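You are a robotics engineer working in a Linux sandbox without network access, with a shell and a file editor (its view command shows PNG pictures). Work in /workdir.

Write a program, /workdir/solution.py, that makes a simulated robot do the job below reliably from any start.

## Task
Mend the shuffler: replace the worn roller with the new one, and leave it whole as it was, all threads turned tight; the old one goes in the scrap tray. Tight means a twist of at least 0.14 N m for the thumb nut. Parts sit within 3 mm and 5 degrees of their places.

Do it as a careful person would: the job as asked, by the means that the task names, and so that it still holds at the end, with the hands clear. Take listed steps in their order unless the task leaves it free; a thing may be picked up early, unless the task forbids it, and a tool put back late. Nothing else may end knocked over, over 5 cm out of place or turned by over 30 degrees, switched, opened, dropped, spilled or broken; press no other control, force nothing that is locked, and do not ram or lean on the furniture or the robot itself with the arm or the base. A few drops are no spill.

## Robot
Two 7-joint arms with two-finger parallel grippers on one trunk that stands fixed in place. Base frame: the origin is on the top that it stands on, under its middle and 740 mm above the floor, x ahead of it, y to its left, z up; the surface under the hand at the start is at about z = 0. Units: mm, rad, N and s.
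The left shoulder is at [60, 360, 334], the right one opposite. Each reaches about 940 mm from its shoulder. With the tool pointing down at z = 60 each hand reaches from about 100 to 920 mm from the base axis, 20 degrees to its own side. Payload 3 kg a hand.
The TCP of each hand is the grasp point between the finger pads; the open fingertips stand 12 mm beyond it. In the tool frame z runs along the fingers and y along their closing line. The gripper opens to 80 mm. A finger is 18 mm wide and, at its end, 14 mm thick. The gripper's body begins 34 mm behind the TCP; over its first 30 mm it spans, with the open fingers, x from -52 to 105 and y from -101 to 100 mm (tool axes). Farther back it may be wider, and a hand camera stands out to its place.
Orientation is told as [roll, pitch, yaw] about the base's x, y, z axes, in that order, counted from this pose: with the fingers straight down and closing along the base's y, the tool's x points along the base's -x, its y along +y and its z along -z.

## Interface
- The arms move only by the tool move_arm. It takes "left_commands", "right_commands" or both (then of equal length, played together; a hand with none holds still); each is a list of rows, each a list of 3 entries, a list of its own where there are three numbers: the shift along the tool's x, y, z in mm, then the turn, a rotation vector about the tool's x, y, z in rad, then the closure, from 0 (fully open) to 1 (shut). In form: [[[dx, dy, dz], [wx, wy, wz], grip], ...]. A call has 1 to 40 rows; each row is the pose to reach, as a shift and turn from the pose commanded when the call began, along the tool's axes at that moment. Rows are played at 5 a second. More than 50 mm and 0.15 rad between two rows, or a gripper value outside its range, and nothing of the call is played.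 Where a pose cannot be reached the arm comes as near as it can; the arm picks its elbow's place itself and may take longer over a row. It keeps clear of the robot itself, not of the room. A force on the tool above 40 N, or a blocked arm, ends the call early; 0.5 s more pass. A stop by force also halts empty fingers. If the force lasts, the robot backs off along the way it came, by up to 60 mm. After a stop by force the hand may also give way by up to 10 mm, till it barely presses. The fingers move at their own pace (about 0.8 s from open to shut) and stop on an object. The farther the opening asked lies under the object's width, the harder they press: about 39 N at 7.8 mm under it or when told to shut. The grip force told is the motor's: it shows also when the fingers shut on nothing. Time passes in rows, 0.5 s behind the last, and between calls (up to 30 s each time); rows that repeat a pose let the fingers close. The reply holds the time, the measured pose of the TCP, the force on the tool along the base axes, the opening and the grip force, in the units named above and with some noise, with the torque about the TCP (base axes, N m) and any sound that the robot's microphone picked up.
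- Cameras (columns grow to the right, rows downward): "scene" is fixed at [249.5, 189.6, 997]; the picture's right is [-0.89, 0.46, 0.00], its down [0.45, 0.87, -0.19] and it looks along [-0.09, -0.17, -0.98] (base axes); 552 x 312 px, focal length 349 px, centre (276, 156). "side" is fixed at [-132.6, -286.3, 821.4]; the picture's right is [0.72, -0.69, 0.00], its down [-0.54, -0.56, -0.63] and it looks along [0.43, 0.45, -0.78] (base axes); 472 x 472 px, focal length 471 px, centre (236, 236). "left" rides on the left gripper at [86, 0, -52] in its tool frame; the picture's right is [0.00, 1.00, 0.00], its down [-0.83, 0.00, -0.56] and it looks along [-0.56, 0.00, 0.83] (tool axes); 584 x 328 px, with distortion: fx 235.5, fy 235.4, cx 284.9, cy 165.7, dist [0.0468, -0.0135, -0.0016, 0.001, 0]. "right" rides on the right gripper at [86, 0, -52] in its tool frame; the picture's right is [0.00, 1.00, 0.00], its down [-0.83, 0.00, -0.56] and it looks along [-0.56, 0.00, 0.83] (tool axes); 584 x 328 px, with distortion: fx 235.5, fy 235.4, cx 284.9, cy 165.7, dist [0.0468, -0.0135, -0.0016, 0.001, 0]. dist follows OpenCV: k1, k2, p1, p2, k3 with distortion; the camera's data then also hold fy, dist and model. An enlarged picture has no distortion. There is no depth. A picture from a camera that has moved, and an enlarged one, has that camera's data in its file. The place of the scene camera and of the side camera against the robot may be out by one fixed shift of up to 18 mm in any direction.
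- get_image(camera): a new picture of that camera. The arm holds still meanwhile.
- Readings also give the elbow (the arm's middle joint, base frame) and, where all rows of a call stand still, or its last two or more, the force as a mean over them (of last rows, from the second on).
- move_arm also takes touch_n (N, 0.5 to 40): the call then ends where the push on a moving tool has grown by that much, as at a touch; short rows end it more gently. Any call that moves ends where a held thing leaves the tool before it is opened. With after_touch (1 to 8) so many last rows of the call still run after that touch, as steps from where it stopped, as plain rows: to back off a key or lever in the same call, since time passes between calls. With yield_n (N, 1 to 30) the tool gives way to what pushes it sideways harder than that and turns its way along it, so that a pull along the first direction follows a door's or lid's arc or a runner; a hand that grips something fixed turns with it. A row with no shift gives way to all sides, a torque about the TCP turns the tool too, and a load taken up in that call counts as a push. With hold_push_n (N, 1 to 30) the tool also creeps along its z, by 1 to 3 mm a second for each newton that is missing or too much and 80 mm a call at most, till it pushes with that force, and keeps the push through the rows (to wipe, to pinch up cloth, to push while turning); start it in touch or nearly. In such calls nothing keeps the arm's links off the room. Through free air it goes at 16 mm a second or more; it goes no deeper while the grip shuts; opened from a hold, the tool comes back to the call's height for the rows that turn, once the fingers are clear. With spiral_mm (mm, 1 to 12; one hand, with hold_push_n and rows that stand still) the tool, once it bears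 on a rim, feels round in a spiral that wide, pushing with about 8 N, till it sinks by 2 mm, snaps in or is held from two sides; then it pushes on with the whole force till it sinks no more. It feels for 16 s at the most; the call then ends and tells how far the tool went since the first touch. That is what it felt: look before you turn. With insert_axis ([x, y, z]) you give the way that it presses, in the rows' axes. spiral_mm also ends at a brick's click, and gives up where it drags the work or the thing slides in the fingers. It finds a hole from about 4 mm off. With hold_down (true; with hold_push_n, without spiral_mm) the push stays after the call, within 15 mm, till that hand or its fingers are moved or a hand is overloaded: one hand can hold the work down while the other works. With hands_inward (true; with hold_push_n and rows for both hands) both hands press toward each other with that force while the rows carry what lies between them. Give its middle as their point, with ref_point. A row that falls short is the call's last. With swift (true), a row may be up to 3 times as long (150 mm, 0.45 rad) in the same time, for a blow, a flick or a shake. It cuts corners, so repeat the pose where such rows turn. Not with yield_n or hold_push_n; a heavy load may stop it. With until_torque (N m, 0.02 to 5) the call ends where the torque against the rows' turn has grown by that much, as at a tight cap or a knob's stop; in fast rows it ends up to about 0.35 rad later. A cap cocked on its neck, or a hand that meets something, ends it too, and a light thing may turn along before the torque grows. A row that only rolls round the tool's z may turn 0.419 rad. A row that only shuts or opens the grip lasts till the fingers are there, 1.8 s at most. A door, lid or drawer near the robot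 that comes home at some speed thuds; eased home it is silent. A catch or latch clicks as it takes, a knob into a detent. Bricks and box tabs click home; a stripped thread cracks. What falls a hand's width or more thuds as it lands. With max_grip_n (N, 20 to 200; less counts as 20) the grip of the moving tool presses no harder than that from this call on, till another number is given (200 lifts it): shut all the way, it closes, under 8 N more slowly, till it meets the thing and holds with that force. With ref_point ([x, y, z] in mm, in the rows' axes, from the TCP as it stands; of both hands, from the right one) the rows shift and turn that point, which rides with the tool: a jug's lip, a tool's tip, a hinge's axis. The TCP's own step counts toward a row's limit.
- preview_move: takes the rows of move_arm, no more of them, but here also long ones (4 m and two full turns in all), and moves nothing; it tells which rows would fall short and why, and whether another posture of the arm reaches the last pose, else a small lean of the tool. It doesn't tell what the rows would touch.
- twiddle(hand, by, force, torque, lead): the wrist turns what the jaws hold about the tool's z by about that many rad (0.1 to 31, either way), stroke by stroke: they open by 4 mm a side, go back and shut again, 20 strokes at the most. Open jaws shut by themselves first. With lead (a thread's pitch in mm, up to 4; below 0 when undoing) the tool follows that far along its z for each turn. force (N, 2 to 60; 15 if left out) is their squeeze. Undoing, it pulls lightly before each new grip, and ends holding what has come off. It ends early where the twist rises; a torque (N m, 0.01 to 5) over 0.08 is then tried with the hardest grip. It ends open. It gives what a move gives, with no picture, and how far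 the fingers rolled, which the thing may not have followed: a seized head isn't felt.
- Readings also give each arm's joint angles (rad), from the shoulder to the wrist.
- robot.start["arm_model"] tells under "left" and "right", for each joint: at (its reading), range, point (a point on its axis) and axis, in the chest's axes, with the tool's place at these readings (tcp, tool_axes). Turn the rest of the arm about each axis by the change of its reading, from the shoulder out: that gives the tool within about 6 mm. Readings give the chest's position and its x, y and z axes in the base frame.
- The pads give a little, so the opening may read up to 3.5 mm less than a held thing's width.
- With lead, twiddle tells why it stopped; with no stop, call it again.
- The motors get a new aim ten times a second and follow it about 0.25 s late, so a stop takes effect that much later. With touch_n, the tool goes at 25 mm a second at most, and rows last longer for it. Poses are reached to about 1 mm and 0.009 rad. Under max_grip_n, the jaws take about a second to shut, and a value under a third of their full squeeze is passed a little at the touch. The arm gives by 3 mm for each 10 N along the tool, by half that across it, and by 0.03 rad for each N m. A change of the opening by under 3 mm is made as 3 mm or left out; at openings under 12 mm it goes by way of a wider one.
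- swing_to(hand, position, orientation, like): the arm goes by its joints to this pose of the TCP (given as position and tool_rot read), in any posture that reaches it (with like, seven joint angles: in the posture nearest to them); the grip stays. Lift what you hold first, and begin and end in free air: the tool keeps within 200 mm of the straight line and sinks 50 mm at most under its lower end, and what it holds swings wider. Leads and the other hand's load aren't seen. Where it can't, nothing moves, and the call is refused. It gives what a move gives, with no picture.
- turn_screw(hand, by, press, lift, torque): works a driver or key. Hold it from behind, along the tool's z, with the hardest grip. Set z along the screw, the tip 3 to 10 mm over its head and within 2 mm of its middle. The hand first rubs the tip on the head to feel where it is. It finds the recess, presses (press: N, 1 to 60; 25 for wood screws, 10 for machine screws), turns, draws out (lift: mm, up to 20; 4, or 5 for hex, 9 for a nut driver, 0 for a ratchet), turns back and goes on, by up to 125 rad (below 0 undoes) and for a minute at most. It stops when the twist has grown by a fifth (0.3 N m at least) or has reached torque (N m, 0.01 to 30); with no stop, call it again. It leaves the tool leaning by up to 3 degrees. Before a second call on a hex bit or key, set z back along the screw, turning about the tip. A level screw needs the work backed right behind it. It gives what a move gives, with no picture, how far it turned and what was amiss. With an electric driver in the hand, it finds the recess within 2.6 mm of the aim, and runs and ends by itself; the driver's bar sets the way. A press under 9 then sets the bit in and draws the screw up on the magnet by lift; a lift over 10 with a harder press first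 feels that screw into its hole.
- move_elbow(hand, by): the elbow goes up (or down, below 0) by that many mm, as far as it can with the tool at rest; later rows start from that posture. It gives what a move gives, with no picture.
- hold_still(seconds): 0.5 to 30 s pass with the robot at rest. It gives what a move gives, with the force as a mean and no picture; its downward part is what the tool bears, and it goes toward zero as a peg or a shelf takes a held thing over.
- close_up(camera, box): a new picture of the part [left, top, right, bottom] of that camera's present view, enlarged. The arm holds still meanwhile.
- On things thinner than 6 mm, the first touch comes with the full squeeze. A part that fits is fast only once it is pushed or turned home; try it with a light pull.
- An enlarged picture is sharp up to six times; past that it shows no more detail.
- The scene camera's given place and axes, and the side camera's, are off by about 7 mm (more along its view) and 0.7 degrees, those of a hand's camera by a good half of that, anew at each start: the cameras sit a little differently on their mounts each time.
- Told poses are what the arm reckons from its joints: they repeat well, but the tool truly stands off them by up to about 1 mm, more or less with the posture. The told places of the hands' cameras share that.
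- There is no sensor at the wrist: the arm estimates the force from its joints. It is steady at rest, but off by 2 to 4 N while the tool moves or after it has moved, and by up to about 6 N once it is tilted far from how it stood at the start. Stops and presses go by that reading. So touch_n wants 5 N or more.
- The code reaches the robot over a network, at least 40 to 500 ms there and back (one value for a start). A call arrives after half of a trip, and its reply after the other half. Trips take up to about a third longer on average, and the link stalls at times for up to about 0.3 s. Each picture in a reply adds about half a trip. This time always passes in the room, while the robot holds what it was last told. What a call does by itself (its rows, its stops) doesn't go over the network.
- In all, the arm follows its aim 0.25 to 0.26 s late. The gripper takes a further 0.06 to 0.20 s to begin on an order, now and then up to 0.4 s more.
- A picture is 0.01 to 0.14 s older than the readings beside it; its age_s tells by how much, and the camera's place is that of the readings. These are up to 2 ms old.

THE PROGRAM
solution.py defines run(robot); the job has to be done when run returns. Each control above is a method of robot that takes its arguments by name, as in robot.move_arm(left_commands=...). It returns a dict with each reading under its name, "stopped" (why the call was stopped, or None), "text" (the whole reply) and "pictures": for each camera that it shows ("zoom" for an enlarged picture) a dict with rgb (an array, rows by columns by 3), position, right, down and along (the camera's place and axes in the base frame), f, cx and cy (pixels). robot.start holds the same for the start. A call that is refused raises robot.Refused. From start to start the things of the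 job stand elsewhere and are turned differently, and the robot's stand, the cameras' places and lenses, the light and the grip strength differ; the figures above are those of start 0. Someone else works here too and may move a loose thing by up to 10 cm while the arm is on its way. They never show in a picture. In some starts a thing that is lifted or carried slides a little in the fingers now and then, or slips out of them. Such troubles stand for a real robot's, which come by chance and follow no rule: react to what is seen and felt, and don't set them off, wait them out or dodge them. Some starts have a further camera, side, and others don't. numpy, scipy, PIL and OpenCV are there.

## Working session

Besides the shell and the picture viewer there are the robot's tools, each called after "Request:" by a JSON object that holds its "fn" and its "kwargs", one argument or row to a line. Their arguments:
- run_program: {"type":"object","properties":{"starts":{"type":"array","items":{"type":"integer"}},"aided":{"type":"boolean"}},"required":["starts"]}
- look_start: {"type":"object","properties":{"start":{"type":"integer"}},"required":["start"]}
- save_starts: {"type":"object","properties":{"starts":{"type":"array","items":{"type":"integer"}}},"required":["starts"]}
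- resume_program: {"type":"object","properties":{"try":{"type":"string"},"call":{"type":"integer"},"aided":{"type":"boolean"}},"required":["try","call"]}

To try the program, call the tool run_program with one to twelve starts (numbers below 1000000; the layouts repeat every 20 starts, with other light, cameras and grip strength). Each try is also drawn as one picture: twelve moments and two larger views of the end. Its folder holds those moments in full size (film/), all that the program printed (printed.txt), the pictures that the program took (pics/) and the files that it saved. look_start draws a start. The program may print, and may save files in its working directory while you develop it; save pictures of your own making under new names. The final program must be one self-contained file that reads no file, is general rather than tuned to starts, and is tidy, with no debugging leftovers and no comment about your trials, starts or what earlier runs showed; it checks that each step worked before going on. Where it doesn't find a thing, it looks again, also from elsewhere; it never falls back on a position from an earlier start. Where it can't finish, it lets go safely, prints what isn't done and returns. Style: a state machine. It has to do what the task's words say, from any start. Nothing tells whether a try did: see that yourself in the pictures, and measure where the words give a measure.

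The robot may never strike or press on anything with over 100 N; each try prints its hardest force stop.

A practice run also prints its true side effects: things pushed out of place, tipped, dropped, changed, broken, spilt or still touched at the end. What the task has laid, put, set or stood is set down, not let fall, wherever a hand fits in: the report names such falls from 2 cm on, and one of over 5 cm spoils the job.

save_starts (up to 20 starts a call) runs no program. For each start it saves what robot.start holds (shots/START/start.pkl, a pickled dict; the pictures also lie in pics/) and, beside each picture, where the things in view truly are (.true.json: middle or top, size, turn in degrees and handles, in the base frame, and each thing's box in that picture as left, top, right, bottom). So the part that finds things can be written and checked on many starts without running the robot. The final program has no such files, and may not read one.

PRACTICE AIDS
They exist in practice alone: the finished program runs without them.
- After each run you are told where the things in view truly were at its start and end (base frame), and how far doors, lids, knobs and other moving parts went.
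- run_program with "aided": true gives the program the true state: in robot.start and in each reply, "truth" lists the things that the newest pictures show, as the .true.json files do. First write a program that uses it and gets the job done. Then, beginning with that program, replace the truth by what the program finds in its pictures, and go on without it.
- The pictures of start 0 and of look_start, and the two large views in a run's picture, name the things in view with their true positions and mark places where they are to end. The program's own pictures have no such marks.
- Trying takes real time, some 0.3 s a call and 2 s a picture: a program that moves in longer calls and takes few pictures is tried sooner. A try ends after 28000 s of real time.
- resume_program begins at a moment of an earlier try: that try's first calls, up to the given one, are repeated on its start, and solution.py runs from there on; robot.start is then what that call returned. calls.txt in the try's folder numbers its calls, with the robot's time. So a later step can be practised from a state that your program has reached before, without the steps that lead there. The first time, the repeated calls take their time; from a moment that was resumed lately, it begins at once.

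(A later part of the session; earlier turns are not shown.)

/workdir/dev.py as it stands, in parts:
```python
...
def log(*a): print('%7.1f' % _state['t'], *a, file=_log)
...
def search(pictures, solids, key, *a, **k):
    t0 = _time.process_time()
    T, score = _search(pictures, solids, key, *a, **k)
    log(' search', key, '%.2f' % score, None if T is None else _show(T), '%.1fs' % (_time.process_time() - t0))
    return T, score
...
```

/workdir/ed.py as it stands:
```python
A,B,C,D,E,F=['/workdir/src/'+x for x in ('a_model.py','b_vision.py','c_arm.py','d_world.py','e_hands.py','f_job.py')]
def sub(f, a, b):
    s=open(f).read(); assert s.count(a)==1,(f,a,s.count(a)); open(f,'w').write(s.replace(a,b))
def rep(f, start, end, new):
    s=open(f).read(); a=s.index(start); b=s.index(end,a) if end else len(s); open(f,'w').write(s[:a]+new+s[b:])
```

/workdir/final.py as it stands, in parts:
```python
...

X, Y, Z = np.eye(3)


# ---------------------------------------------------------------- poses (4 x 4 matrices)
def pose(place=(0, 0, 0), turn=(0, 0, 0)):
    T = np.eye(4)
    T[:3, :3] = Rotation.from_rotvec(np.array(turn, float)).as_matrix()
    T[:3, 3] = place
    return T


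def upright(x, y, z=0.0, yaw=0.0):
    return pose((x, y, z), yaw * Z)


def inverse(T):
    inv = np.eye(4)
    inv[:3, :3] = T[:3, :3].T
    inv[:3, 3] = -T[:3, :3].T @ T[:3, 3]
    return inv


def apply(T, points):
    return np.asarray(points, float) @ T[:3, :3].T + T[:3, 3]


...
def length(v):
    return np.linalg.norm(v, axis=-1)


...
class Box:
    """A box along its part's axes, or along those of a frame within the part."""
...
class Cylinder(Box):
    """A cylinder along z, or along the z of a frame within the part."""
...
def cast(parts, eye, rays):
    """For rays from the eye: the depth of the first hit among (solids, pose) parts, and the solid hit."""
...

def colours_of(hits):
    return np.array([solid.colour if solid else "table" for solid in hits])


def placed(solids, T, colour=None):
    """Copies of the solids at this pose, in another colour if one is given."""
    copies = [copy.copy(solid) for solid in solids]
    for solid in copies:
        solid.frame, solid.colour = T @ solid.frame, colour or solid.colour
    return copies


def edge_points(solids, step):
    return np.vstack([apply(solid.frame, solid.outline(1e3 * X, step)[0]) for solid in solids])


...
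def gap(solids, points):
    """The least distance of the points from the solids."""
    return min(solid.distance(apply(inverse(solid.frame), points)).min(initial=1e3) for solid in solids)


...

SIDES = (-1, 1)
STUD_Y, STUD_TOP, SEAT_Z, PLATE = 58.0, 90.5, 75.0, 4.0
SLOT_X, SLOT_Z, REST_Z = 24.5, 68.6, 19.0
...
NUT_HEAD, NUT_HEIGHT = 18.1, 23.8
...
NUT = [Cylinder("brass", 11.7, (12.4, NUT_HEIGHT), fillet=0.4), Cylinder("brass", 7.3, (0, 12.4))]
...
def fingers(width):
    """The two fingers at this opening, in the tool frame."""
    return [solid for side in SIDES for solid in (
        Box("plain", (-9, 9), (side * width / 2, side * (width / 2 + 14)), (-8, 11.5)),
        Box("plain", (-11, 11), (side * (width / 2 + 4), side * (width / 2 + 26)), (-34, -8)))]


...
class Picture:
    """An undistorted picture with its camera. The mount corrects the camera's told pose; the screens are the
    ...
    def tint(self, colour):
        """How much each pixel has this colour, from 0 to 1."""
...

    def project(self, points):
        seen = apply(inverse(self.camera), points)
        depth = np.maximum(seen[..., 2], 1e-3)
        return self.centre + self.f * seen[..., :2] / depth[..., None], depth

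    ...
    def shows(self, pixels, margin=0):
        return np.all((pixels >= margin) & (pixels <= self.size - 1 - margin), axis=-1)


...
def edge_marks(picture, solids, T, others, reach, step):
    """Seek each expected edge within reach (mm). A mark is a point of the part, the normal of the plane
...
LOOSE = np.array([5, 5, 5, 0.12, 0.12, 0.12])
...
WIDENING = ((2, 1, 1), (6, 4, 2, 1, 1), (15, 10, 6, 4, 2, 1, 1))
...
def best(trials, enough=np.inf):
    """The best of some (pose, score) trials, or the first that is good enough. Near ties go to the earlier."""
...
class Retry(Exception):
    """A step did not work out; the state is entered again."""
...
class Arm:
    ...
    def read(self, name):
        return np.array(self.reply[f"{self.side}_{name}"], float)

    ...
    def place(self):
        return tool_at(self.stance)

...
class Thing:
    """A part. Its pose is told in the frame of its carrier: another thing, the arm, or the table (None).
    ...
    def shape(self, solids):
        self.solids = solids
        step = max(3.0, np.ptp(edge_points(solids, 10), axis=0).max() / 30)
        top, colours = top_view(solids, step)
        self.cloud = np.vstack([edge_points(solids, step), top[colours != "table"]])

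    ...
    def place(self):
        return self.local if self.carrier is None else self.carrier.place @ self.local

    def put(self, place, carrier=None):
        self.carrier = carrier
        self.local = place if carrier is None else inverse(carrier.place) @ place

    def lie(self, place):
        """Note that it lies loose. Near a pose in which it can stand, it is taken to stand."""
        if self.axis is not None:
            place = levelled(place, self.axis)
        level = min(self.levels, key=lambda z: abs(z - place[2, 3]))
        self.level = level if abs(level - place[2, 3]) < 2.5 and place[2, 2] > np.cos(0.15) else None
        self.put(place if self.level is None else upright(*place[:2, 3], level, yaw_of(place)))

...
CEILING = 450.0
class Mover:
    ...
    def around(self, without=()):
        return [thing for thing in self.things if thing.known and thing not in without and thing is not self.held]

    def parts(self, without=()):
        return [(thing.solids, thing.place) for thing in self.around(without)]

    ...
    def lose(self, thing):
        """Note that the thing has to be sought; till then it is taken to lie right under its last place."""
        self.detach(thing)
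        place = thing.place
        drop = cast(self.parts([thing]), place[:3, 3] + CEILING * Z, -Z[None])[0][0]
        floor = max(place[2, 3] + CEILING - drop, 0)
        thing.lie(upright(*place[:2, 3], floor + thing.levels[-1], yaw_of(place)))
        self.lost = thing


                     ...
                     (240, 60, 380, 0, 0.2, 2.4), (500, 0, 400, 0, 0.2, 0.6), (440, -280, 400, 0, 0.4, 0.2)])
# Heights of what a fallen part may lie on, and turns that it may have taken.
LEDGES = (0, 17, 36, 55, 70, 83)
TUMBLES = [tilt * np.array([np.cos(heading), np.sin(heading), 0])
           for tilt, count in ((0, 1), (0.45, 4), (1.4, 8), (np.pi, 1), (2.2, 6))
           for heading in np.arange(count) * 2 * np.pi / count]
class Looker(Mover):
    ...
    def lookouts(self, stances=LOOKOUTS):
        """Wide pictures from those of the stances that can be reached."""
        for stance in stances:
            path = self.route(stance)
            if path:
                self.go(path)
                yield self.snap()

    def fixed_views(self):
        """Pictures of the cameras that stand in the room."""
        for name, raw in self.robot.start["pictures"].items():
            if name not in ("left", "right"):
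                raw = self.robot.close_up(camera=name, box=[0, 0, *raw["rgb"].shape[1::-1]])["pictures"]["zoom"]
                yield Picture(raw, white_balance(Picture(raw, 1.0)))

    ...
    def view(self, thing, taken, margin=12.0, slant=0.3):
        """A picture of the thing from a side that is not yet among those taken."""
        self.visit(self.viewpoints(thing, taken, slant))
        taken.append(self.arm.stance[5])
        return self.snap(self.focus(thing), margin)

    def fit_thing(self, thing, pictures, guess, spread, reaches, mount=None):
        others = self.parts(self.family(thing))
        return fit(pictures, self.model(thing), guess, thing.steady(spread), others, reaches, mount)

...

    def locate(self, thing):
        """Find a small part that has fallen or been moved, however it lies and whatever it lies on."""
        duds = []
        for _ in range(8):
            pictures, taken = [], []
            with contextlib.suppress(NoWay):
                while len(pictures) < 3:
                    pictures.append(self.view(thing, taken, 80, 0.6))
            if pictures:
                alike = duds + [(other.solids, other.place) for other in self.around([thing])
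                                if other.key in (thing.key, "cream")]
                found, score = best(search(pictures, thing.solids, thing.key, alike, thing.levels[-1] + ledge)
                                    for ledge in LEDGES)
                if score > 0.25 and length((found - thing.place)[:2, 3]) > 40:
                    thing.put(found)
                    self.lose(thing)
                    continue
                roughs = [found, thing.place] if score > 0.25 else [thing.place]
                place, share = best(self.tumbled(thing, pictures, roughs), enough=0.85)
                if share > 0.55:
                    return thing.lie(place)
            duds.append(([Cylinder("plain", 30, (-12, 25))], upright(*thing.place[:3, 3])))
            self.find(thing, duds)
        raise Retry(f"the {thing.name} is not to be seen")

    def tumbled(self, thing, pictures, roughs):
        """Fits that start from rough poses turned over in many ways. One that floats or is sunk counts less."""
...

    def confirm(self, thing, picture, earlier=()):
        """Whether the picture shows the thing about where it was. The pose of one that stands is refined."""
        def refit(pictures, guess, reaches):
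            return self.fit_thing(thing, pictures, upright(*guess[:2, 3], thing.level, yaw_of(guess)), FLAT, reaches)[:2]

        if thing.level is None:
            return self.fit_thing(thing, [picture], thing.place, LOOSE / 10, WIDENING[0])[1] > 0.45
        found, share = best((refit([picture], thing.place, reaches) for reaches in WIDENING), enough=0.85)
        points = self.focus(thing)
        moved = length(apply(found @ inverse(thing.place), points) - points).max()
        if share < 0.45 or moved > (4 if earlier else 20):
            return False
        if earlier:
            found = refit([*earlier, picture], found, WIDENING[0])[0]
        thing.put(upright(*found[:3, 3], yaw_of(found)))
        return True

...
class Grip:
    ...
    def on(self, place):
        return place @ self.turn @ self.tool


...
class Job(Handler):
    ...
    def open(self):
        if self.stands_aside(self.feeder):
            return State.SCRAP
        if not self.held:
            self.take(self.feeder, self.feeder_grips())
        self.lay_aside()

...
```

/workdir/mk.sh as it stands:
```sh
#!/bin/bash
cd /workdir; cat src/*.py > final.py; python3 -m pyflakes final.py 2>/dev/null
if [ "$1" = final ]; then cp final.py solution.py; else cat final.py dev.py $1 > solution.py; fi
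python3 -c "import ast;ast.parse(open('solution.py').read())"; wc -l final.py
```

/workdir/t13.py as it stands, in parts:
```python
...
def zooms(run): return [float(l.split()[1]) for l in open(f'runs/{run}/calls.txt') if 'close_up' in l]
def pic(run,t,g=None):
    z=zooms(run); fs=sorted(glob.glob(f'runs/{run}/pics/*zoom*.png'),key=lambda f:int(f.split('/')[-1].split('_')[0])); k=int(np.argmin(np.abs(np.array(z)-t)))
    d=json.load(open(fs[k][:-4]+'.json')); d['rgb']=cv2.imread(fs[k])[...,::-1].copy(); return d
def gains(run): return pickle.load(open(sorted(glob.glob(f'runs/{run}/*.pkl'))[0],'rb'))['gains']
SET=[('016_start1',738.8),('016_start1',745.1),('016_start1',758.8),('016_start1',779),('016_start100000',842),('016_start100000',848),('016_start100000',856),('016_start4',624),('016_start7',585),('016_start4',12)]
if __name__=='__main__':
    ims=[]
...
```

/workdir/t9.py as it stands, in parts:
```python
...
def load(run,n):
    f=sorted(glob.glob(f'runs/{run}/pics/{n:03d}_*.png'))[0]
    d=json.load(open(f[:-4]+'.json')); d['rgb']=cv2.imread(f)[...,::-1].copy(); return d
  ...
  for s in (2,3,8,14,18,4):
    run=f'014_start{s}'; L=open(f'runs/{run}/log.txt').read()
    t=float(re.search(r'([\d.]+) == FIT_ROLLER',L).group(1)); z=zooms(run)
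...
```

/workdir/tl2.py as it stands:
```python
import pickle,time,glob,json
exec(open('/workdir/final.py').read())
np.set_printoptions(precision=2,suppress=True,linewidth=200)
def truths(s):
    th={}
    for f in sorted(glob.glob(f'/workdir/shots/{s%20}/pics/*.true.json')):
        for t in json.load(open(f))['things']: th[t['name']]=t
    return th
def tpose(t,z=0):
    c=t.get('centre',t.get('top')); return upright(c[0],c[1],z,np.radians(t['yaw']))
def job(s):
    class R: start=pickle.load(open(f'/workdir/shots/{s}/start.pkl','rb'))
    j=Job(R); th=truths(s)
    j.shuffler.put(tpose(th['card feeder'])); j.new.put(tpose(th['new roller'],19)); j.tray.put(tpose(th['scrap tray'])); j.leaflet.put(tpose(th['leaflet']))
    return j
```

View /workdir/v/a.png

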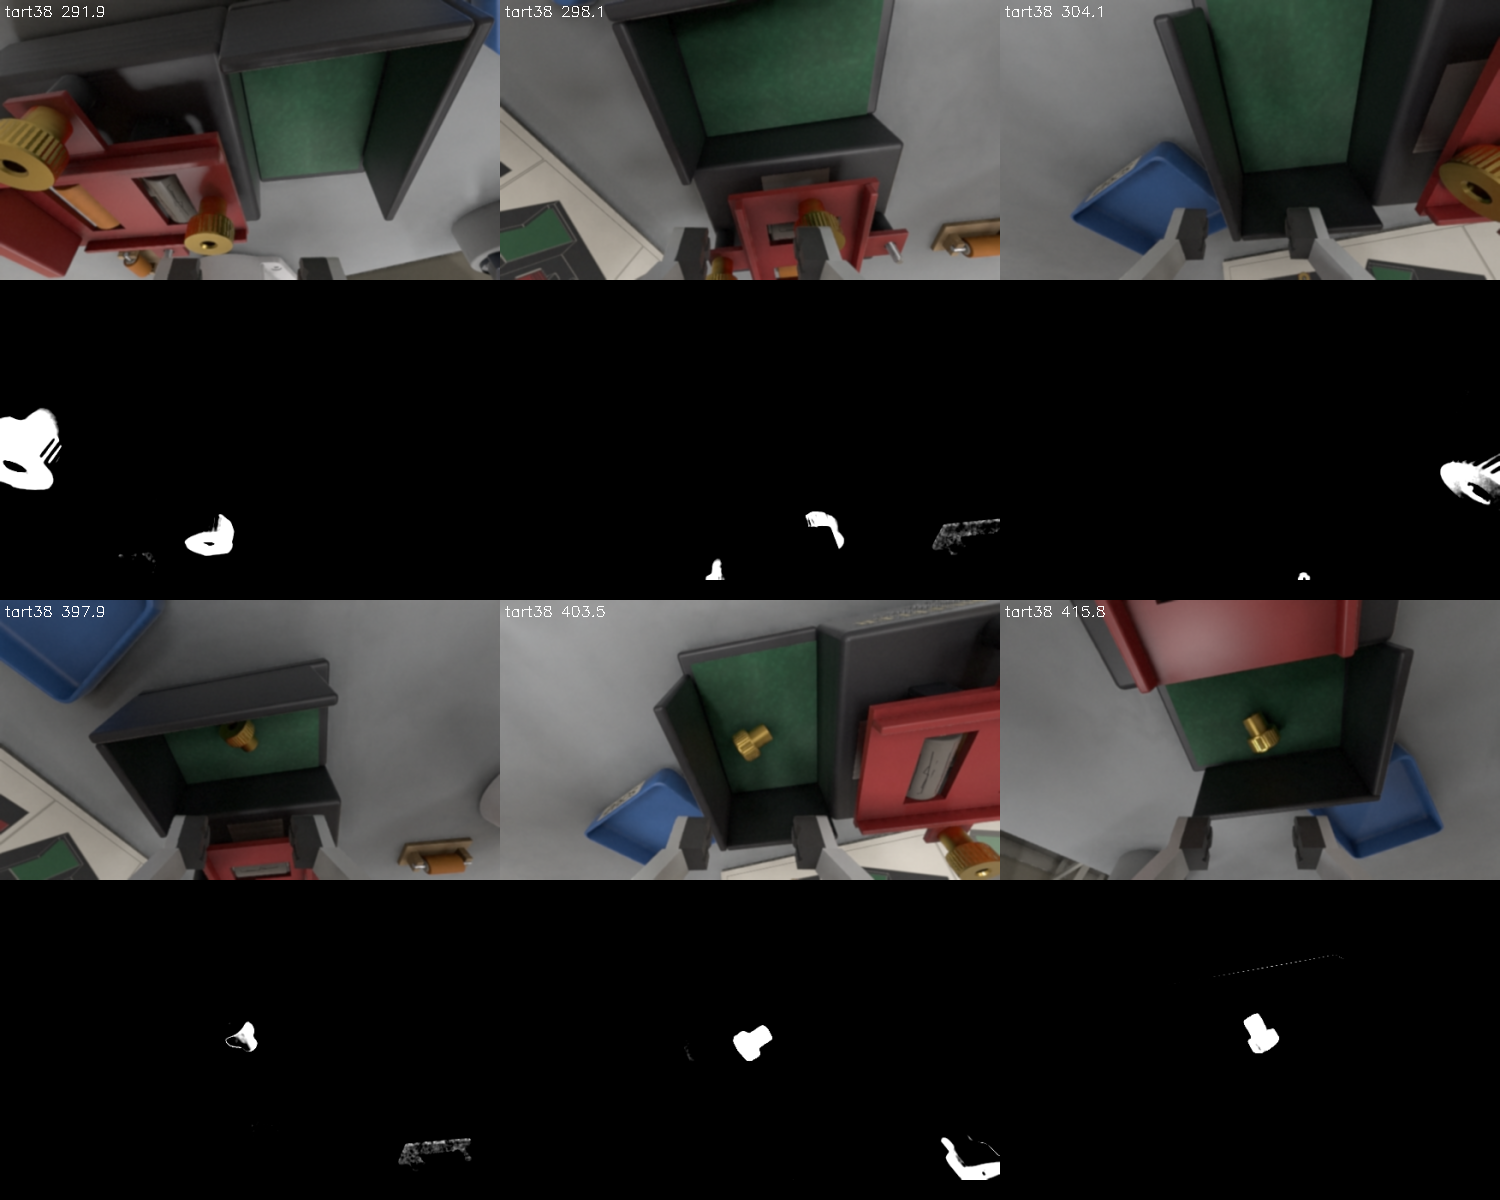

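```bash
cd /workdir; cat > t19.py <<'E'
exec(open('t13.py').read().split("SET=")[0])
def runjob(run,t):
    """job as of time t: shuffler pose & mount from the log"""
    s=int(run.split('start')[1]); j=job(s%20); j.gains=gains(run)
    for l in open(f'runs/{run}/log.txt'):
        w=l.split()
        try:
            if float(w[0])>t: break
        except: continue
        m=re.search(r'mount \[(.*?)\]',l)
        if m: v=np.array(m.group(1).split(),float); j.mount=pose(v[:3],v[3:]/57.3)
        m=re.search(r'shuffler \w+ pics \d share (\S+) \[(.*?)\]',l)
        if m and float(m.group(1))>.7: v=np.array(m.group(2).split(),float); j.shuffler.put(upright(v[0],v[1],v[2],np.radians(v[5])))
        m=re.search(r'search cream (\S+) \[(.*?)\]',l)
        if m: v=np.array(m.group(2).split(),float); j.leaflet.put(upright(v[0],v[1],v[2],np.radians(v[5])))
    return j
def pics(j,run,ts):
    out=[]
    for t in ts:
        p=Picture(pic(run,t),j.gains,j.mount); tool=p.told@inverse(j.told_camera); p.screens=[(fingers(40),tool)]; out.append(p)
    return out
def overlay(pic, solids, T, others):
    sc = 1.5
    im = cv2.resize((np.clip(pic.rgb, 0, 1) ** .8 * 255).astype('u1')[..., ::-1], None, fx=sc, fy=sc, interpolation=cv2.INTER_CUBIC).copy()
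    P, N, w = edge_marks(pic, solids, T, others, 1.0, 1.0)
    if len(P):
        m = (apply(inverse(pic.camera) @ T, P) * N).sum(1)
        for a, ww, mm in zip(pic.project(apply(T, P))[0], w, m):
            c = (255, 0, 255) if ww < .3 else (0, 255, 0) if abs(mm) < .3 else (0, 255, 255) if abs(mm) < .7 else (255, 128, 0)
            cv2.circle(im, tuple(int(x) for x in np.round(((a + .5) * sc - .5) * 8)), 8, c, -1, cv2.LINE_AA, 3)
    c=((pic.project(T[:3,3])[0]+.5)*sc).astype(int); im=cv2.copyMakeBorder(im,150,150,150,150,0); c=np.clip(c,0,[im.shape[1]-300,im.shape[0]-300])
    return im[c[1]:c[1]+300,c[0]:c[0]+300]
if __name__=='__main__':
    run='020_start38'; j=runjob(run,416); P=pics(j,run,(397.9,403.5,415.8)); n=j.nuts[0]
    print([x.place[:3,3] for x in j.nuts])
    n.shape(NUT); n.put(upright(265.8,103.5,17))
    for rough in (upright(270.4,97.8,0),upright(273,104,16.5)):
        r=list(j.tumbled(n,P,[rough])); print(np.array([s for _,s in r]))
        T,s=best(r); print(apply(T,12*Z),T[:3,2],s)
    cv2.imwrite('v/a.png',np.hstack([overlay(p,n.solids,T,j.parts([n])) for p in P]))
E
python3 t19.py; grep -n "located" runs/020_start38/log.txt | cut -c1-900
```

```text
[array([276.2 , 234.27,  79.2 ]), array([379.  , 180.53,  79.2 ])]
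[-0.01 -0.02 -0.03 -0.01 -0.05  0.51 -0.02  0.28  0.21  0.12  0.31  0.26  0.53  0.39 -0.03  0.23 -0.03  0.07  0.29 -0.08]
[271.75 103.18  25.27] [-0.09 -0.92  0.38] 0.5085714285714286
[0.16 0.48 0.11 0.31 0.01 0.5  0.18 0.14 0.3  0.29 0.28 0.27 0.22 0.24 0.25 0.25 0.2  0.22 0.2  0.23]
[271.73 103.05  25.53] [-0.1  -0.94  0.32] 0.5047021943573667
181:  526.8    located thumb nut [354.9 195.5  79.2   0.    0.  -42.4] None centre [354.9 195.5  91.1] tilt 0 0.27 0.27 0.26 0.29 0.26 0.31 0.51 0.51 0.28 0.27 0.28 0.28 0.32 0.37 0.30 0.21 0.21 0.23 0.23 0.41 0.21 0.30 0.29 0.18 0.20 0.20 0.30 0.30 0.27 0.24 0.40 0.23 0.21 0.26 0.24 0.18 0.17 0.22 0.21 0.19 0.15 0.29 0.55 0.00 0.10 0.00 0.28 0.29 0.00 0.18 0.22 0.19 0.15 0.00 0.26 0.20 0.00 0.00 0.42 0.09 0.00 0.00 0.00 0.00 0.00 0.00 0.00 0.00 0.00 0.00 0.00 0.00 0.00 0.00 0.00 0.00 0.00 0.00 0.00 0.00
231:  624.3    located thumb nut [379.3 180.5  79.2   0.4  -0.  -93.3] None centre [379.2 180.5  91.1] tilt 0 0.30 0.21 0.30 0.21 0.20 0.22 0.21 0.23 0.22 0.28 0.42 0.42 0.19 0.24 0.18 0.28 0.19 0.23 0.42 0.14 0.28 0.21 0.26 0.28 0.22 0.29 0.29 0.23 0.44 0.44 0.20 0.24 0.22 0.21 0.19 0.22 0.18 0.20 0.25 0.25 0.71 0.12 0.00 0.83 0.00 0.00 0.00 0.10 0.00 0.36 0.00 0.24 0.68 0.44 0.41 0.00 0.13 0.00 0.00 0.34 0.00 0.00 0.00 0.00 0.00 0.00 0.00 0.00 0.00 0.00 0.00 0.00 0.00 0.00 0.00 0.00 0.00 0.00 0.00 0.00
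357:  990.8    located thumb nut [ 419.2 -138.     0.     0.     0.    51.8] 0.0 centre [ 419.2 -138.    11.9] tilt 0 0.95
905: 1813.1    located thumb nut [274.6 233.2  78.6  -0.4   0.   63. ] None centre [274.6 233.2  90.5] tilt 0 0.00 0.00 0.00 0.00 0.00 0.00 0.00 0.00 0.00 0.00 0.00 0.00 0.00 0.00 0.00 0.00 0.00 0.00 0.00 0.00 0.28 0.31 0.28 0.26 0.24 0.26 0.22 0.30 0.21 0.51 0.52 0.26 0.28 0.29 0.24 0.28 0.19 0.52 0.20 0.20 0.00 0.15 0.16 0.14 0.00 0.14 0.00 0.11 0.13 0.16 0.19 0.16 0.05 0.21 0.00 0.07 0.08 0.14 0.00 0.13 0.13 0.68 0.32 0.00 0.00 0.11 0.09 0.00 0.00 0.00 0.00 0.08 0.00 0.26 0.00 0.18 0.35 0.21 0.27 0.17 0.00 0.00 0.00 0.00 0.00 0.00 0.00 0.00 0.00 0.00 0.00 0.00 0.00 0.12 0.00 0.00 0.00 0.00 0.00 0.00
```

View /workdir/v/a.png

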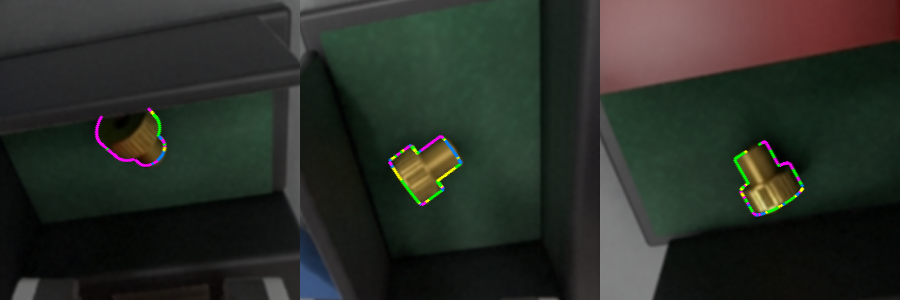

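```bash
cd /workdir; cat > t20.py <<'E'
exec(open('t19.py').read().split("if __name__")[0])
def cases():
    out=[]
    for f in sorted(glob.glob('runs/0[12]*/log.txt')):
        run=f.split('/')[1]
        if int(run[:3])<16 or not glob.glob(f'runs/{run}/*.pkl'): continue
        z=np.array(zooms(run)); last=None; L=open(f).read().split('\n'); cnt=0; prev=None; inloc=False
        for l in L:
            w=l.split()
            try: t=float(w[0])
            except: continue
            if ' truth ' in l:
                for m in re.finditer(r'thumb nut \[(.*?)\] (\S+?)/(\d+)',l):
                    c=[int(v) for v in m.group(1).split(',')]
                    last=(c,int(m.group(2)),int(m.group(3)),t)
            if 'search brass' in l:
                cnt=cnt+1 if prev==t else 1; prev=t
                if cnt==6:
                    k=int(np.argmin(np.abs(z-t-.2))); out.append((run,t,list(z[k-2:k+1]),last))
    return out
if __name__=='__main__':
    C=cases(); pickle.dump(C,open('cases.pkl','wb'))
    for i,c in enumerate(C): print(i,c[0],c[1],c[3])
E
python3 t20.py | awk '{printf "%s | ", $0; if(NR%2==0)print ""}'
```

```text
0 016_start1 560.5 ([231, 145, 97], -112, 0, 544.8) | 1 016_start100000 272.5 ([249, 171, 97], 72, 0, 262.1) | 
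2 016_start100000 311.0 ([249, 171, 97], 72, 0, 262.1) | 3 016_start100000 577.9 ([319, -25, 11], -162, 90, 563.3) | 
4 016_start100000 663.3 ([337, -153, 10], -173, 74, 647.1) | 5 016_start100000 679.9 ([337, -153, 10], -173, 74, 647.1) | 
6 019_start23 826.7 ([317, 0, 12], -121, 180, 813.3) | 7 019_start23 848.9 ([317, 0, 12], -121, 180, 813.3) | 
8 019_start23 916.1 ([317, 0, 12], -121, 180, 813.3) | 9 019_start23 1007.8 ([317, 0, 12], -121, 180, 813.3) | 
10 019_start23 1099.6 ([317, 0, 12], -121, 180, 813.3) | 11 019_start24 940.2 ([448, -13, 10], 73, 74, 886.7) | 
12 019_start27 320.2 ([325, 168, 91], -66, 0, 277.6) | 13 019_start27 347.0 ([325, 168, 91], -66, 0, 277.6) | 
14 019_start35 1246.3 ([381, -74, 10], -63, 74, 1229.8) | 15 019_start35 1267.2 ([381, -74, 10], -63, 74, 1229.8) | 
16 020_start200032 527.4 ([192, 219, 97], 24, 0, 492.0) | 17 020_start200032 712.5 ([280, 142, 27], -96, 90, 676.3) | 
18 020_start200032 731.7 ([280, 142, 27], -96, 90, 676.3) | 19 020_start200032 815.2 ([280, 142, 27], -96, 90, 676.3) | 
20 020_start200032 896.2 ([280, 142, 27], -96, 90, 676.3) | 21 020_start200032 977.7 ([280, 142, 27], -96, 90, 676.3) | 
22 020_start200032 1058.9 ([280, 142, 27], -96, 90, 676.3) | 23 020_start200032 1141.8 ([280, 142, 27], -96, 90, 676.3) | 
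24 020_start200032 1221.8 ([280, 142, 27], -96, 90, 676.3) | 25 020_start200032 1302.7 ([280, 142, 27], -96, 90, 676.3) | 
26 020_start200032 1384.7 ([280, 142, 27], -96, 90, 676.3) | 27 020_start200032 1465.9 ([280, 142, 27], -96, 90, 676.3) | 
28 020_start200032 1546.0 ([280, 142, 27], -96, 90, 676.3) | 29 020_start200032 1625.4 ([280, 142, 27], -96, 90, 676.3) | 
30 020_start200032 1706.2 ([280, 142, 27], -96, 90, 676.3) | 31 020_start200032 1771.7 ([280, 142, 27], -96, 90, 676.3) | 
32 020_start200032 1797.3 ([280, 142, 27], -96, 90, 676.3) | 33 020_start200032 1897.3 ([280, 142, 27], -96, 90, 676.3) | 
34 020_start200032 1998.2 ([280, 142, 27], -96, 90, 676.3) | 35 020_start200032 2027.0 ([280, 142, 27], -96, 90, 676.3) | 
36 020_start200032 2058.6 ([280, 142, 27], -96, 90, 676.3) | 37 020_start200032 2159.5 ([280, 142, 27], -96, 90, 676.3) | 
38 020_start200032 2188.1 ([280, 142, 27], -96, 90, 676.3) | 39 020_start200037 329.4 ([343, 15, 27], -92, 90, 291.9) | 
40 020_start200037 360.9 ([343, 15, 27], -92, 90, 291.9) | 41 020_start200037 408.8 ([343, 15, 27], -92, 90, 291.9) | 
42 020_start200037 769.5 ([372, 155, 11], -73, 90, 731.8) | 43 020_start200037 896.3 ([389, -85, 11], -27, 90, 838.8) | 
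44 020_start200037 980.3 ([433, -47, 11], -121, 90, 939.3) | 45 020_start200037 1003.4 ([433, -47, 11], -121, 90, 939.3) | 
46 020_start200037 1172.9 ([450, -346, 11], 116, 90, 1158.1) | 47 020_start200037 1354.0 ([379, -159, 54], -149, 0, 1304.0) | 
48 020_start200037 1456.6 ([255, -80, 11], 141, 90, 1422.8) | 49 020_start200037 1501.0 ([255, -80, 11], 141, 90, 1422.8) | 
50 020_start200037 1645.7 ([458, -443, 11], -167, 90, 1573.9) | 51 020_start200037 1746.1 ([529, -289, 11], -135, 90, 1695.1) | 
52 020_start200037 1783.3 ([529, -289, 11], -135, 90, 1695.1) | 53 020_start38 303.8 ([308, 160, 89], -6, 74, 303.8) | 
54 020_start38 334.3 ([308, 160, 89], -6, 74, 303.8) | 55 020_start38 371.6 ([308, 160, 89], -6, 74, 303.8) | 
56 020_start38 390.3 ([273, 104, 26], 158, 74, 379.1) | 57 020_start38 415.6 ([273, 104, 26], 158, 74, 379.1) | 
58 020_start38 460.0 ([273, 104, 26], 158, 74, 379.1) | 59 020_start38 526.8 ([273, 104, 26], 158, 74, 379.1) | 
60 020_start38 565.5 ([273, 104, 26], 158, 74, 379.1) | 61 020_start38 584.5 ([273, 104, 26], 158, 74, 379.1) | 
62 020_start38 624.3 ([273, 104, 26], 158, 74, 379.1) | 63 020_start38 928.0 ([421, -138, 12], -149, 0, 869.4) | 
64 020_start38 947.1 ([421, -138, 12], -149, 0, 869.4) | 65 020_start38 965.8 ([421, -138, 12], -149, 0, 869.4) | 
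66 020_start38 990.8 ([421, -138, 12], -149, 0, 869.4) | 67 020_start38 1646.1 ([275, 233, 91], -145, 0, 1582.4) | 
68 020_start38 1677.9 ([275, 233, 91], -145, 0, 1582.4) | 69 020_start38 1732.3 ([275, 233, 91], -145, 0, 1582.4) | 
70 020_start38 1759.2 ([275, 233, 91], -145, 0, 1582.4) | 71 020_start38 1813.1 ([275, 233, 91], -145, 0, 1582.4) | 
```

```bash
cd /workdir; cp -r src old/src_020; python3 - <<'E'
from ed import *
rep(D,'    def locate(self, thing):','    def confirm(self','''    def likeliest(self, thing, pictures, duds):
        """Of all points just over the table or over what stands on it, the one at which the pictures best agree
        on the thing's colour, and how well from 0 to 1. Look-alikes, duds and hidden points have no say."""
        parts, radius = self.parts([thing]), 0.25 * np.ptp(thing.cloud, axis=0)[:2].min()
        places = np.array([(x, y, 0.0) for x in range(40, 760, 4) for y in range(-580, 580, 4)])
        places = places[np.any([picture.patch(thing.key, places + z * Z, radius) > 0
                                for picture in pictures for z in range(0, 120, 10)], axis=0)]
        places[:, 2] = heights(parts, places) + MIDDLE
        alike = duds + [(grown(other.solids, 4), other.place) for other in self.around([thing])
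                        if other.key in (thing.key, "cream")]
        votes, voters = np.zeros((2, len(places)))
        for picture in pictures:
            rays = places - picture.eye
            sees = (picture.shows(picture.project(places)[0]) & np.isinf(cast(alike, picture.eye, rays)[0])
                    & (cast(parts + picture.screens, picture.eye, rays)[0] > 1))
            votes += sees * (picture.patch(thing.key, places, radius) - picture.patch(thing.key, places, 9 * radius))
            voters += sees
        scores = votes / np.maximum(voters, min(len(pictures), 1.6))
        return (places[scores.argmax()], scores.max()) if len(places) else (None, 0.0)

    def locate(self, thing):
        """Find a small part that has fallen or been moved, however it lies and whatever it lies on."""
        self.lost, duds = thing, []
        for _ in range(8):
            pictures, taken = [], []
            with contextlib.suppress(NoWay):
                while len(pictures) < 3:
                    pictures.append(self.view(thing, taken, 80, 0.45))
            middle, votes = self.likeliest(thing, pictures, duds)
            if votes > 0.25 and length(middle - apply(thing.place, thing.cloud.mean(axis=0))) < 45:
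                place, share = best(self.tumbled(thing, pictures, middle), enough=0.85)
                if share > 0.4:
                    self.lost = None
                    return thing.lie(place)
                duds.append(([Cylinder("plain", 20, (-12, 12))], pose(middle)))
                votes = 0
            wider = itertools.chain(self.lookouts(), self.fixed_views())
            while votes <= 0.25 and (picture := next(wider, None)):
                middle, votes = self.likeliest(thing, [picture], duds)
            if votes <= 0.25:
                break
            thing.put(upright(*middle[:2], middle[2] - MIDDLE + thing.levels[-1]))
        raise Retry(f"the {thing.name} is not to be seen")

    def tumbled(self, thing, pictures, middle):
        """Fits that start near this point, turned over in many ways. One that floats, is sunk or strays counts less."""
        centre, size = pose(thing.cloud.mean(axis=0)), length(thing.cloud).max()
        beneath = [solid for solids, T in self.parts([thing]) for solid in placed(solids, T)]
        rough = upright(*middle[:2], middle[2] - MIDDLE + thing.levels[-1])
        if thing.axis is not Z:
            found, score = search(pictures, thing.solids, thing.key, self.parts([thing]), rough[2, 3])
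            rough = found if score and length((found - rough)[:2, 3]) < size else rough
        for guess in [thing.place] + [rough @ centre @ pose(turn=turn) @ inverse(centre) for turn in TUMBLES]:
            found, share, _ = self.fit_thing(thing, pictures, guess, 4 * LOOSE, (10, 7, 5, 3, 2, 1, 1))
            points = apply(found, thing.cloud)
            support = abs(min(points[:, 2].min(), gap(beneath, points))) - np.ptp(thing.levels)
            yield found, share - max(support - 4.5, length(points.mean(axis=0) - middle) - 0.7 * size, 0) / 10

''')
sub(D,'''# Heights of what a fallen part may lie on, and turns that it may have taken.
LEDGES = (0, 17, 36, 55, 70, 83)
''','''# How high the middle of a fallen part is over what it lies on, and turns that it may have taken.
MIDDLE = 11.0
''')
sub(D,'''        drop = cast(self.parts([thing]), place[:3, 3] + CEILING * Z, -Z[None])[0][0]
        floor = max(place[2, 3] + CEILING - drop, 0)
''','''        floor = heights(self.parts([thing]), place[None, :3, 3])[0]
''')
sub(A,'''def colours_of(hits):''','''def heights(parts, points):
    """How high the parts, or else the table, reach at these points."""
    eye = 1e6 * Z
    return eye[2] * (1 - np.minimum(cast(parts, eye, points * (1, 1, 0) - eye)[0], 1))


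def colours_of(hits):''')
sub(A,'''def edge_points(solids, step):''','''def grown(solids, by):
    """Boxes round the solids, larger by this much on every side."""
    return [Box("plain", *np.outer(solid.half + by, SIDES), solid.frame) for solid in solids]


def edge_points(solids, step):''')
sub(A,'''X, Y, Z = np.eye(3)
''','''X, Y, Z = np.eye(3)
SIDES = (-1, 1)
''')
sub(A,'''SIDES = (-1, 1)
STUD_Y''','''STUD_Y''')
sub(B,'''    def project(self, points):''','''    def patch(self, colour, points, radius):
        """How much of this colour there is on rings of this radius round the points."""
        pixels, depth = self.project(points)
        ring = np.array([(np.cos(angle), np.sin(angle)) for angle in np.arange(8) * np.pi / 4])
        probes = pixels[:, None] + ring * (radius * self.f / depth)[:, None, None]
        columns, rows = np.moveaxis(np.clip(probes.round(), 0, self.size - 1).astype(int), 2, 0)
        return (self.tint(colour)[rows, columns] * self.shows(probes)).mean(axis=1)

    def project(self, points):''')
E
./mk.sh; cat > t21.py <<'E'
exec(open('t19.py').read().split("if __name__")[0])
import sys
C=pickle.load(open('cases.pkl','rb'))
def setup(i):
    run,t,ts,tr=C[i]; j=runjob(run,t); P=pics(j,run,ts); c=np.array(tr[0],float)
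    # which nuts are still seated: judge by colour
    n=Thing("thumb nut",NUT,"brass",axis=Z); j.things.append(n); n.put(upright(*(c+[8,8,-12])))
    for o in j.nuts:
        top=apply(o.place,[(0,0,NUT_HEIGHT)]); v=[p.patch('brass',top,7.)[0] for p in P if p.shows(p.project(top)[0],10)[0]]
        if (v and max(v)<.6) or length(top[0]-c)<20: j.things.remove(o)
    return j,n,P,c,tr
if __name__=='__main__':
  for i in map(int,sys.argv[1:]):
    j,n,P,c,tr=setup(i); t0=time.time()
    m,v=j.likeliest(n,P,[]); t1=time.time(); out=''
    if v>.25 and length(m-c)<25:
        r=list(j.tumbled(n,P,m)); T,s=best(r)
        each=[j.fit_thing(n,[p],T,LOOSE/10,WIDENING[0])[1] for p in P]
        wrong=max([q for U,q in r if U[:3,2]@T[:3,2]<.85],default=0)
        out='fit %.2f (other %.2f) err %s tilt %d/%d each %s'%(s,wrong,(apply(T,11.9*Z)-c).round(1),np.degrees(np.arccos(T[2,2])),tr[2],np.array(each))
    print(i,C[i][0][4:],c.astype(int),'vote %.2f'%v,None if m is None else (m-c).round(),'%.1fs'%(t1-t0),out,flush=True)
E
(python3 t21.py 0 1 2 3 4 5 6 7 11 12 13 14 15 16 17 18 19 20 31 32 > /tmp/a1 2>&1 &  python3 t21.py 39 40 41 42 43 44 45 46 48 49 50 51 52 53 54 55 56 57 58 60 61 63 66 71 > /tmp/a2 2>&1; wait); cat /tmp/a1 /tmp/a2
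```

```text
1729 final.py
0 start1 [231 145  97] vote 1.00 [ 105. -121.  -86.] 0.9s 
1 start100000 [249 171  97] vote 0.91 [-1.  1.  4.] 0.8s fit 0.61 (other 0.42) err [-0.3 -0.1 -0.4] tilt 2/0 each [0.71 0.46 0.65]
2 start100000 [249 171  97] vote 0.83 [-1.  1.  4.] 0.9s fit 0.62 (other 0.50) err [-0.4 -0.2 -0.6] tilt 1/0 each [0.88 0.69 0.3 ]
3 start100000 [319 -25  11] vote 1.00 [-3.  1.  0.] 0.8s fit 0.90 (other 0.48) err [ 0.4  0.1 -0.8] tilt 91/90 each [0.95 0.89 0.82]
4 start100000 [ 337 -153   10] vote 1.00 [-1. -7.  1.] 0.8s fit 0.91 (other 0.62) err [ 0.2 -0.1 -1.1] tilt 72/74 each [0.   0.96 0.88]
5 start100000 [ 337 -153   10] vote 1.00 [-1.  1.  1.] 0.8s fit 0.95 (other 0.41) err [-0.3 -0.2 -0.8] tilt 74/74 each [0.94 1.   0.98]
6 start23 [317   0  12] vote 0.96 [-17. -36.  -1.] 0.8s 
7 start23 [317   0  12] vote 0.96 [-17. -36.  -1.] 0.9s 
11 start24 [448 -13  10] vote 0.95 [0. 1. 1.] 0.9s fit 0.93 (other 0.48) err [ 0.3 -0.  -0.2] tilt 74/74 each [0.99 0.87 0.98]
12 start27 [325 168  91] vote 0.93 [  67. -228.  -80.] 0.9s 
13 start27 [325 168  91] vote 0.94 [  67. -224.  -80.] 0.8s 
14 start35 [381 -74  10] vote 1.00 [-1. -2.  1.] 0.9s fit 0.87 (other 0.45) err [-0.8  0.3 -0.2] tilt 73/74 each [0.83 0.96 0.81]
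15 start35 [381 -74  10] vote 1.00 [-1. -2.  1.] 0.8s fit 0.89 (other 0.52) err [-0.9  0.2 -0.9] tilt 74/74 each [0.89 0.9  0.93]
16 start200032 [192 219  97] vote 0.94 [0. 1. 4.] 0.9s fit 0.74 (other 0.48) err [ 0.1 -0.3 -1.1] tilt 0/0 each [0.84 0.69 0.68]
17 start200032 [280 142  27] vote 0.64 [ 8. -2. -0.] 0.9s fit 0.32 (other 0.30) err [ 4.6 -6.9 -3.1] tilt 20/90 each [0.41 0.32 0.  ]
18 start200032 [280 142  27] vote 0.91 [-4.  2. -0.] 0.9s fit 0.42 (other 0.33) err [-0.2  0.5 -1.5] tilt 94/90 each [0.36 0.54 0.43]
19 start200032 [280 142  27] vote 0.95 [-4. -2. -0.] 0.9s fit 0.50 (other 0.38) err [ 0.4  0.5 -1.3] tilt 93/90 each [0.5  0.4  0.67]
20 start200032 [280 142  27] vote 1.00 [-4. -2. -0.] 0.9s fit 0.48 (other 0.39) err [ 0.5  0.5 -1.3] tilt 93/90 each [0.48 0.41 0.49]
31 start200032 [280 142  27] vote 0.42 [ 176. -722.  -16.] 0.9s 
32 start200032 [280 142  27] vote 0.34 [ 136. -710.  -16.] 0.8s 
39 start200037 [343  15  27] vote 1.00 [-3.  1.  1.] 0.9s fit 0.41 (other 0.34) err [ 0.3  1.5 -0.6] tilt 91/90 each [0.5  0.27 0.51]
40 start200037 [343  15  27] vote 0.42 [-123.  221.  -16.] 0.8s 
41 start200037 [343  15  27] vote 0.35 [-3. -3.  1.] 0.9s fit 0.27 (other -0.04) err [-0.7  0.6 -9. ] tilt 14/90 each [0.26 0.   0.  ]
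42 start200037 [372 155  11] vote 1.00 [-4. -3.  0.] 0.9s fit 0.78 (other 0.47) err [ 0.2 -0.8 -0.1] tilt 93/90 each [0.79 0.68 0.83]
43 start200037 [389 -85  11] vote 0.99 [3. 5. 0.] 0.8s fit 0.91 (other 0.51) err [-0.2 -0.4 -0.6] tilt 90/90 each [0.94 0.97 0.91]
44 start200037 [433 -47  11] vote 1.00 [ 3. -1.  0.] 0.8s fit 0.94 (other 0.42) err [-0.4 -0.6 -0.5] tilt 91/90 each [0.91 0.96 0.96]
45 start200037 [433 -47  11] vote 0.99 [-1. -1.  0.] 0.9s fit 0.90 (other 0.47) err [-0.2 -0.6 -0.4] tilt 90/90 each [0.91 0.98 0.76]
46 start200037 [ 450 -346   11] vote 1.00 [2. 2. 0.] 0.8s fit 0.97 (other 0.41) err [-0.2  0.3 -0.4] tilt 90/90 each [0.97 1.   0.94]
48 start200037 [255 -80  11] vote 1.00 [85. 96. 17.] 0.9s 
49 start200037 [255 -80  11] vote 1.00 [ 1. -4.  0.] 0.9s fit 0.92 (other 0.50) err [-0.5 -0.5 -0.7] tilt 91/90 each [0.91 0.92 0.98]
50 start200037 [ 458 -443   11] vote 1.00 [-2. -5.  0.] 0.9s fit 0.94 (other 0.53) err [-0.2  0.6 -0.8] tilt 90/90 each [0.88 0.99 0.95]
51 start200037 [ 529 -289   11] vote 1.00 [-5. -3.  0.] 0.8s fit 0.94 (other 0.63) err [ 0.1 -0.1 -0.6] tilt 88/90 each [0.95 0.98 0.  ]
52 start200037 [ 529 -289   11] vote 1.00 [-1. -7.  0.] 0.8s fit 0.83 (other 0.63) err [ 0.1 -0.  -0.9] tilt 89/90 each [0.56 0.98 0.92]
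53 start38 [308 160  89] vote 0.62 [-160.  136.  -78.] 0.9s 
54 start38 [308 160  89] vote 0.62 [-208. -104.  -78.] 0.9s 
55 start38 [308 160  89] vote 0.18 [-80. 236. -78.] 0.9s 
56 start38 [273 104  26] vote 0.73 [-1.  0.  2.] 0.8s fit 0.42 (other 0.44) err [ 0.4 -3.9 -0.6] tilt 54/74 each [0.51 0.   0.32]
57 start38 [273 104  26] vote 0.84 [-1.  4.  2.] 0.9s fit 0.44 (other 0.28) err [-1.4 -0.1  1.4] tilt 66/74 each [0.27 0.44 0.61]
58 start38 [273 104  26] vote 0.60 [ -9. -12.   2.] 0.9s fit 0.70 (other 0.27) err [-7.  -2.8 -1.9] tilt 79/74 each [0.  0.  0.7]
60 start38 [273 104  26] vote 0.82 [-1.  0.  2.] 0.9s fit 0.63 (other 0.59) err [-0.9  0.2  0.4] tilt 75/74 each [0.61 0.   0.64]
61 start38 [273 104  26] vote 0.76 [-1.  4.  2.] 0.9s fit 0.31 (other 0.29) err [-0.7  1.8  1.9] tilt 6/74 each [0.41 0.36 0.11]
63 start38 [ 421 -138   12] vote 1.00 [-149.  246.   16.] 0.9s 
66 start38 [ 421 -138   12] vote 0.97 [ 3. -2. -1.] 0.9s fit 0.92 (other 0.49) err [-1.3 -0.5 -0.2] tilt 0/0 each [0.98 0.87 0.96]
71 start38 [275 233  91] vote 0.96 [-3. -1. 11.] 0.9s fit 0.66 (other 0.60) err [-0.6  0.2 -0.4] tilt 0/0 each [0.73 0.57 0.62]
```

```bash
cd /workdir; cat > t22.py <<'E'
exec(open('t21.py').read().split("if __name__")[0].replace("exec(open('t19.py').read().split(\"","")) if 0 else None
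src=open('t21.py').read(); exec(src[:src.rindex("if __name__")])
rows=[]
for i in map(int,sys.argv[1:]):
    j,n,P,c,tr=setup(i); ims=[]
    for p in P:
        px,d=p.project(c); s=30*p.f/d
        M=np.array([[s/125,0,px[0]-s],[0,s/125,px[1]-s]],np.float32)
        w=lambda im: cv2.warpAffine(im,M,(250,250),flags=cv2.WARP_INVERSE_MAP|cv2.INTER_LINEAR)
        ims+=[w((np.clip(p.rgb,0,1)**.6*255).astype('u1')[...,::-1].copy()), w(cv2.cvtColor((p.tint('brass')*255).astype('u1'),cv2.COLOR_GRAY2BGR))]
    rows.append(np.hstack(ims))
cv2.imwrite('v/a.png',np.vstack(rows))
E
python3 t22.py 17 18 39 61 2
```

```text
(no output)
```

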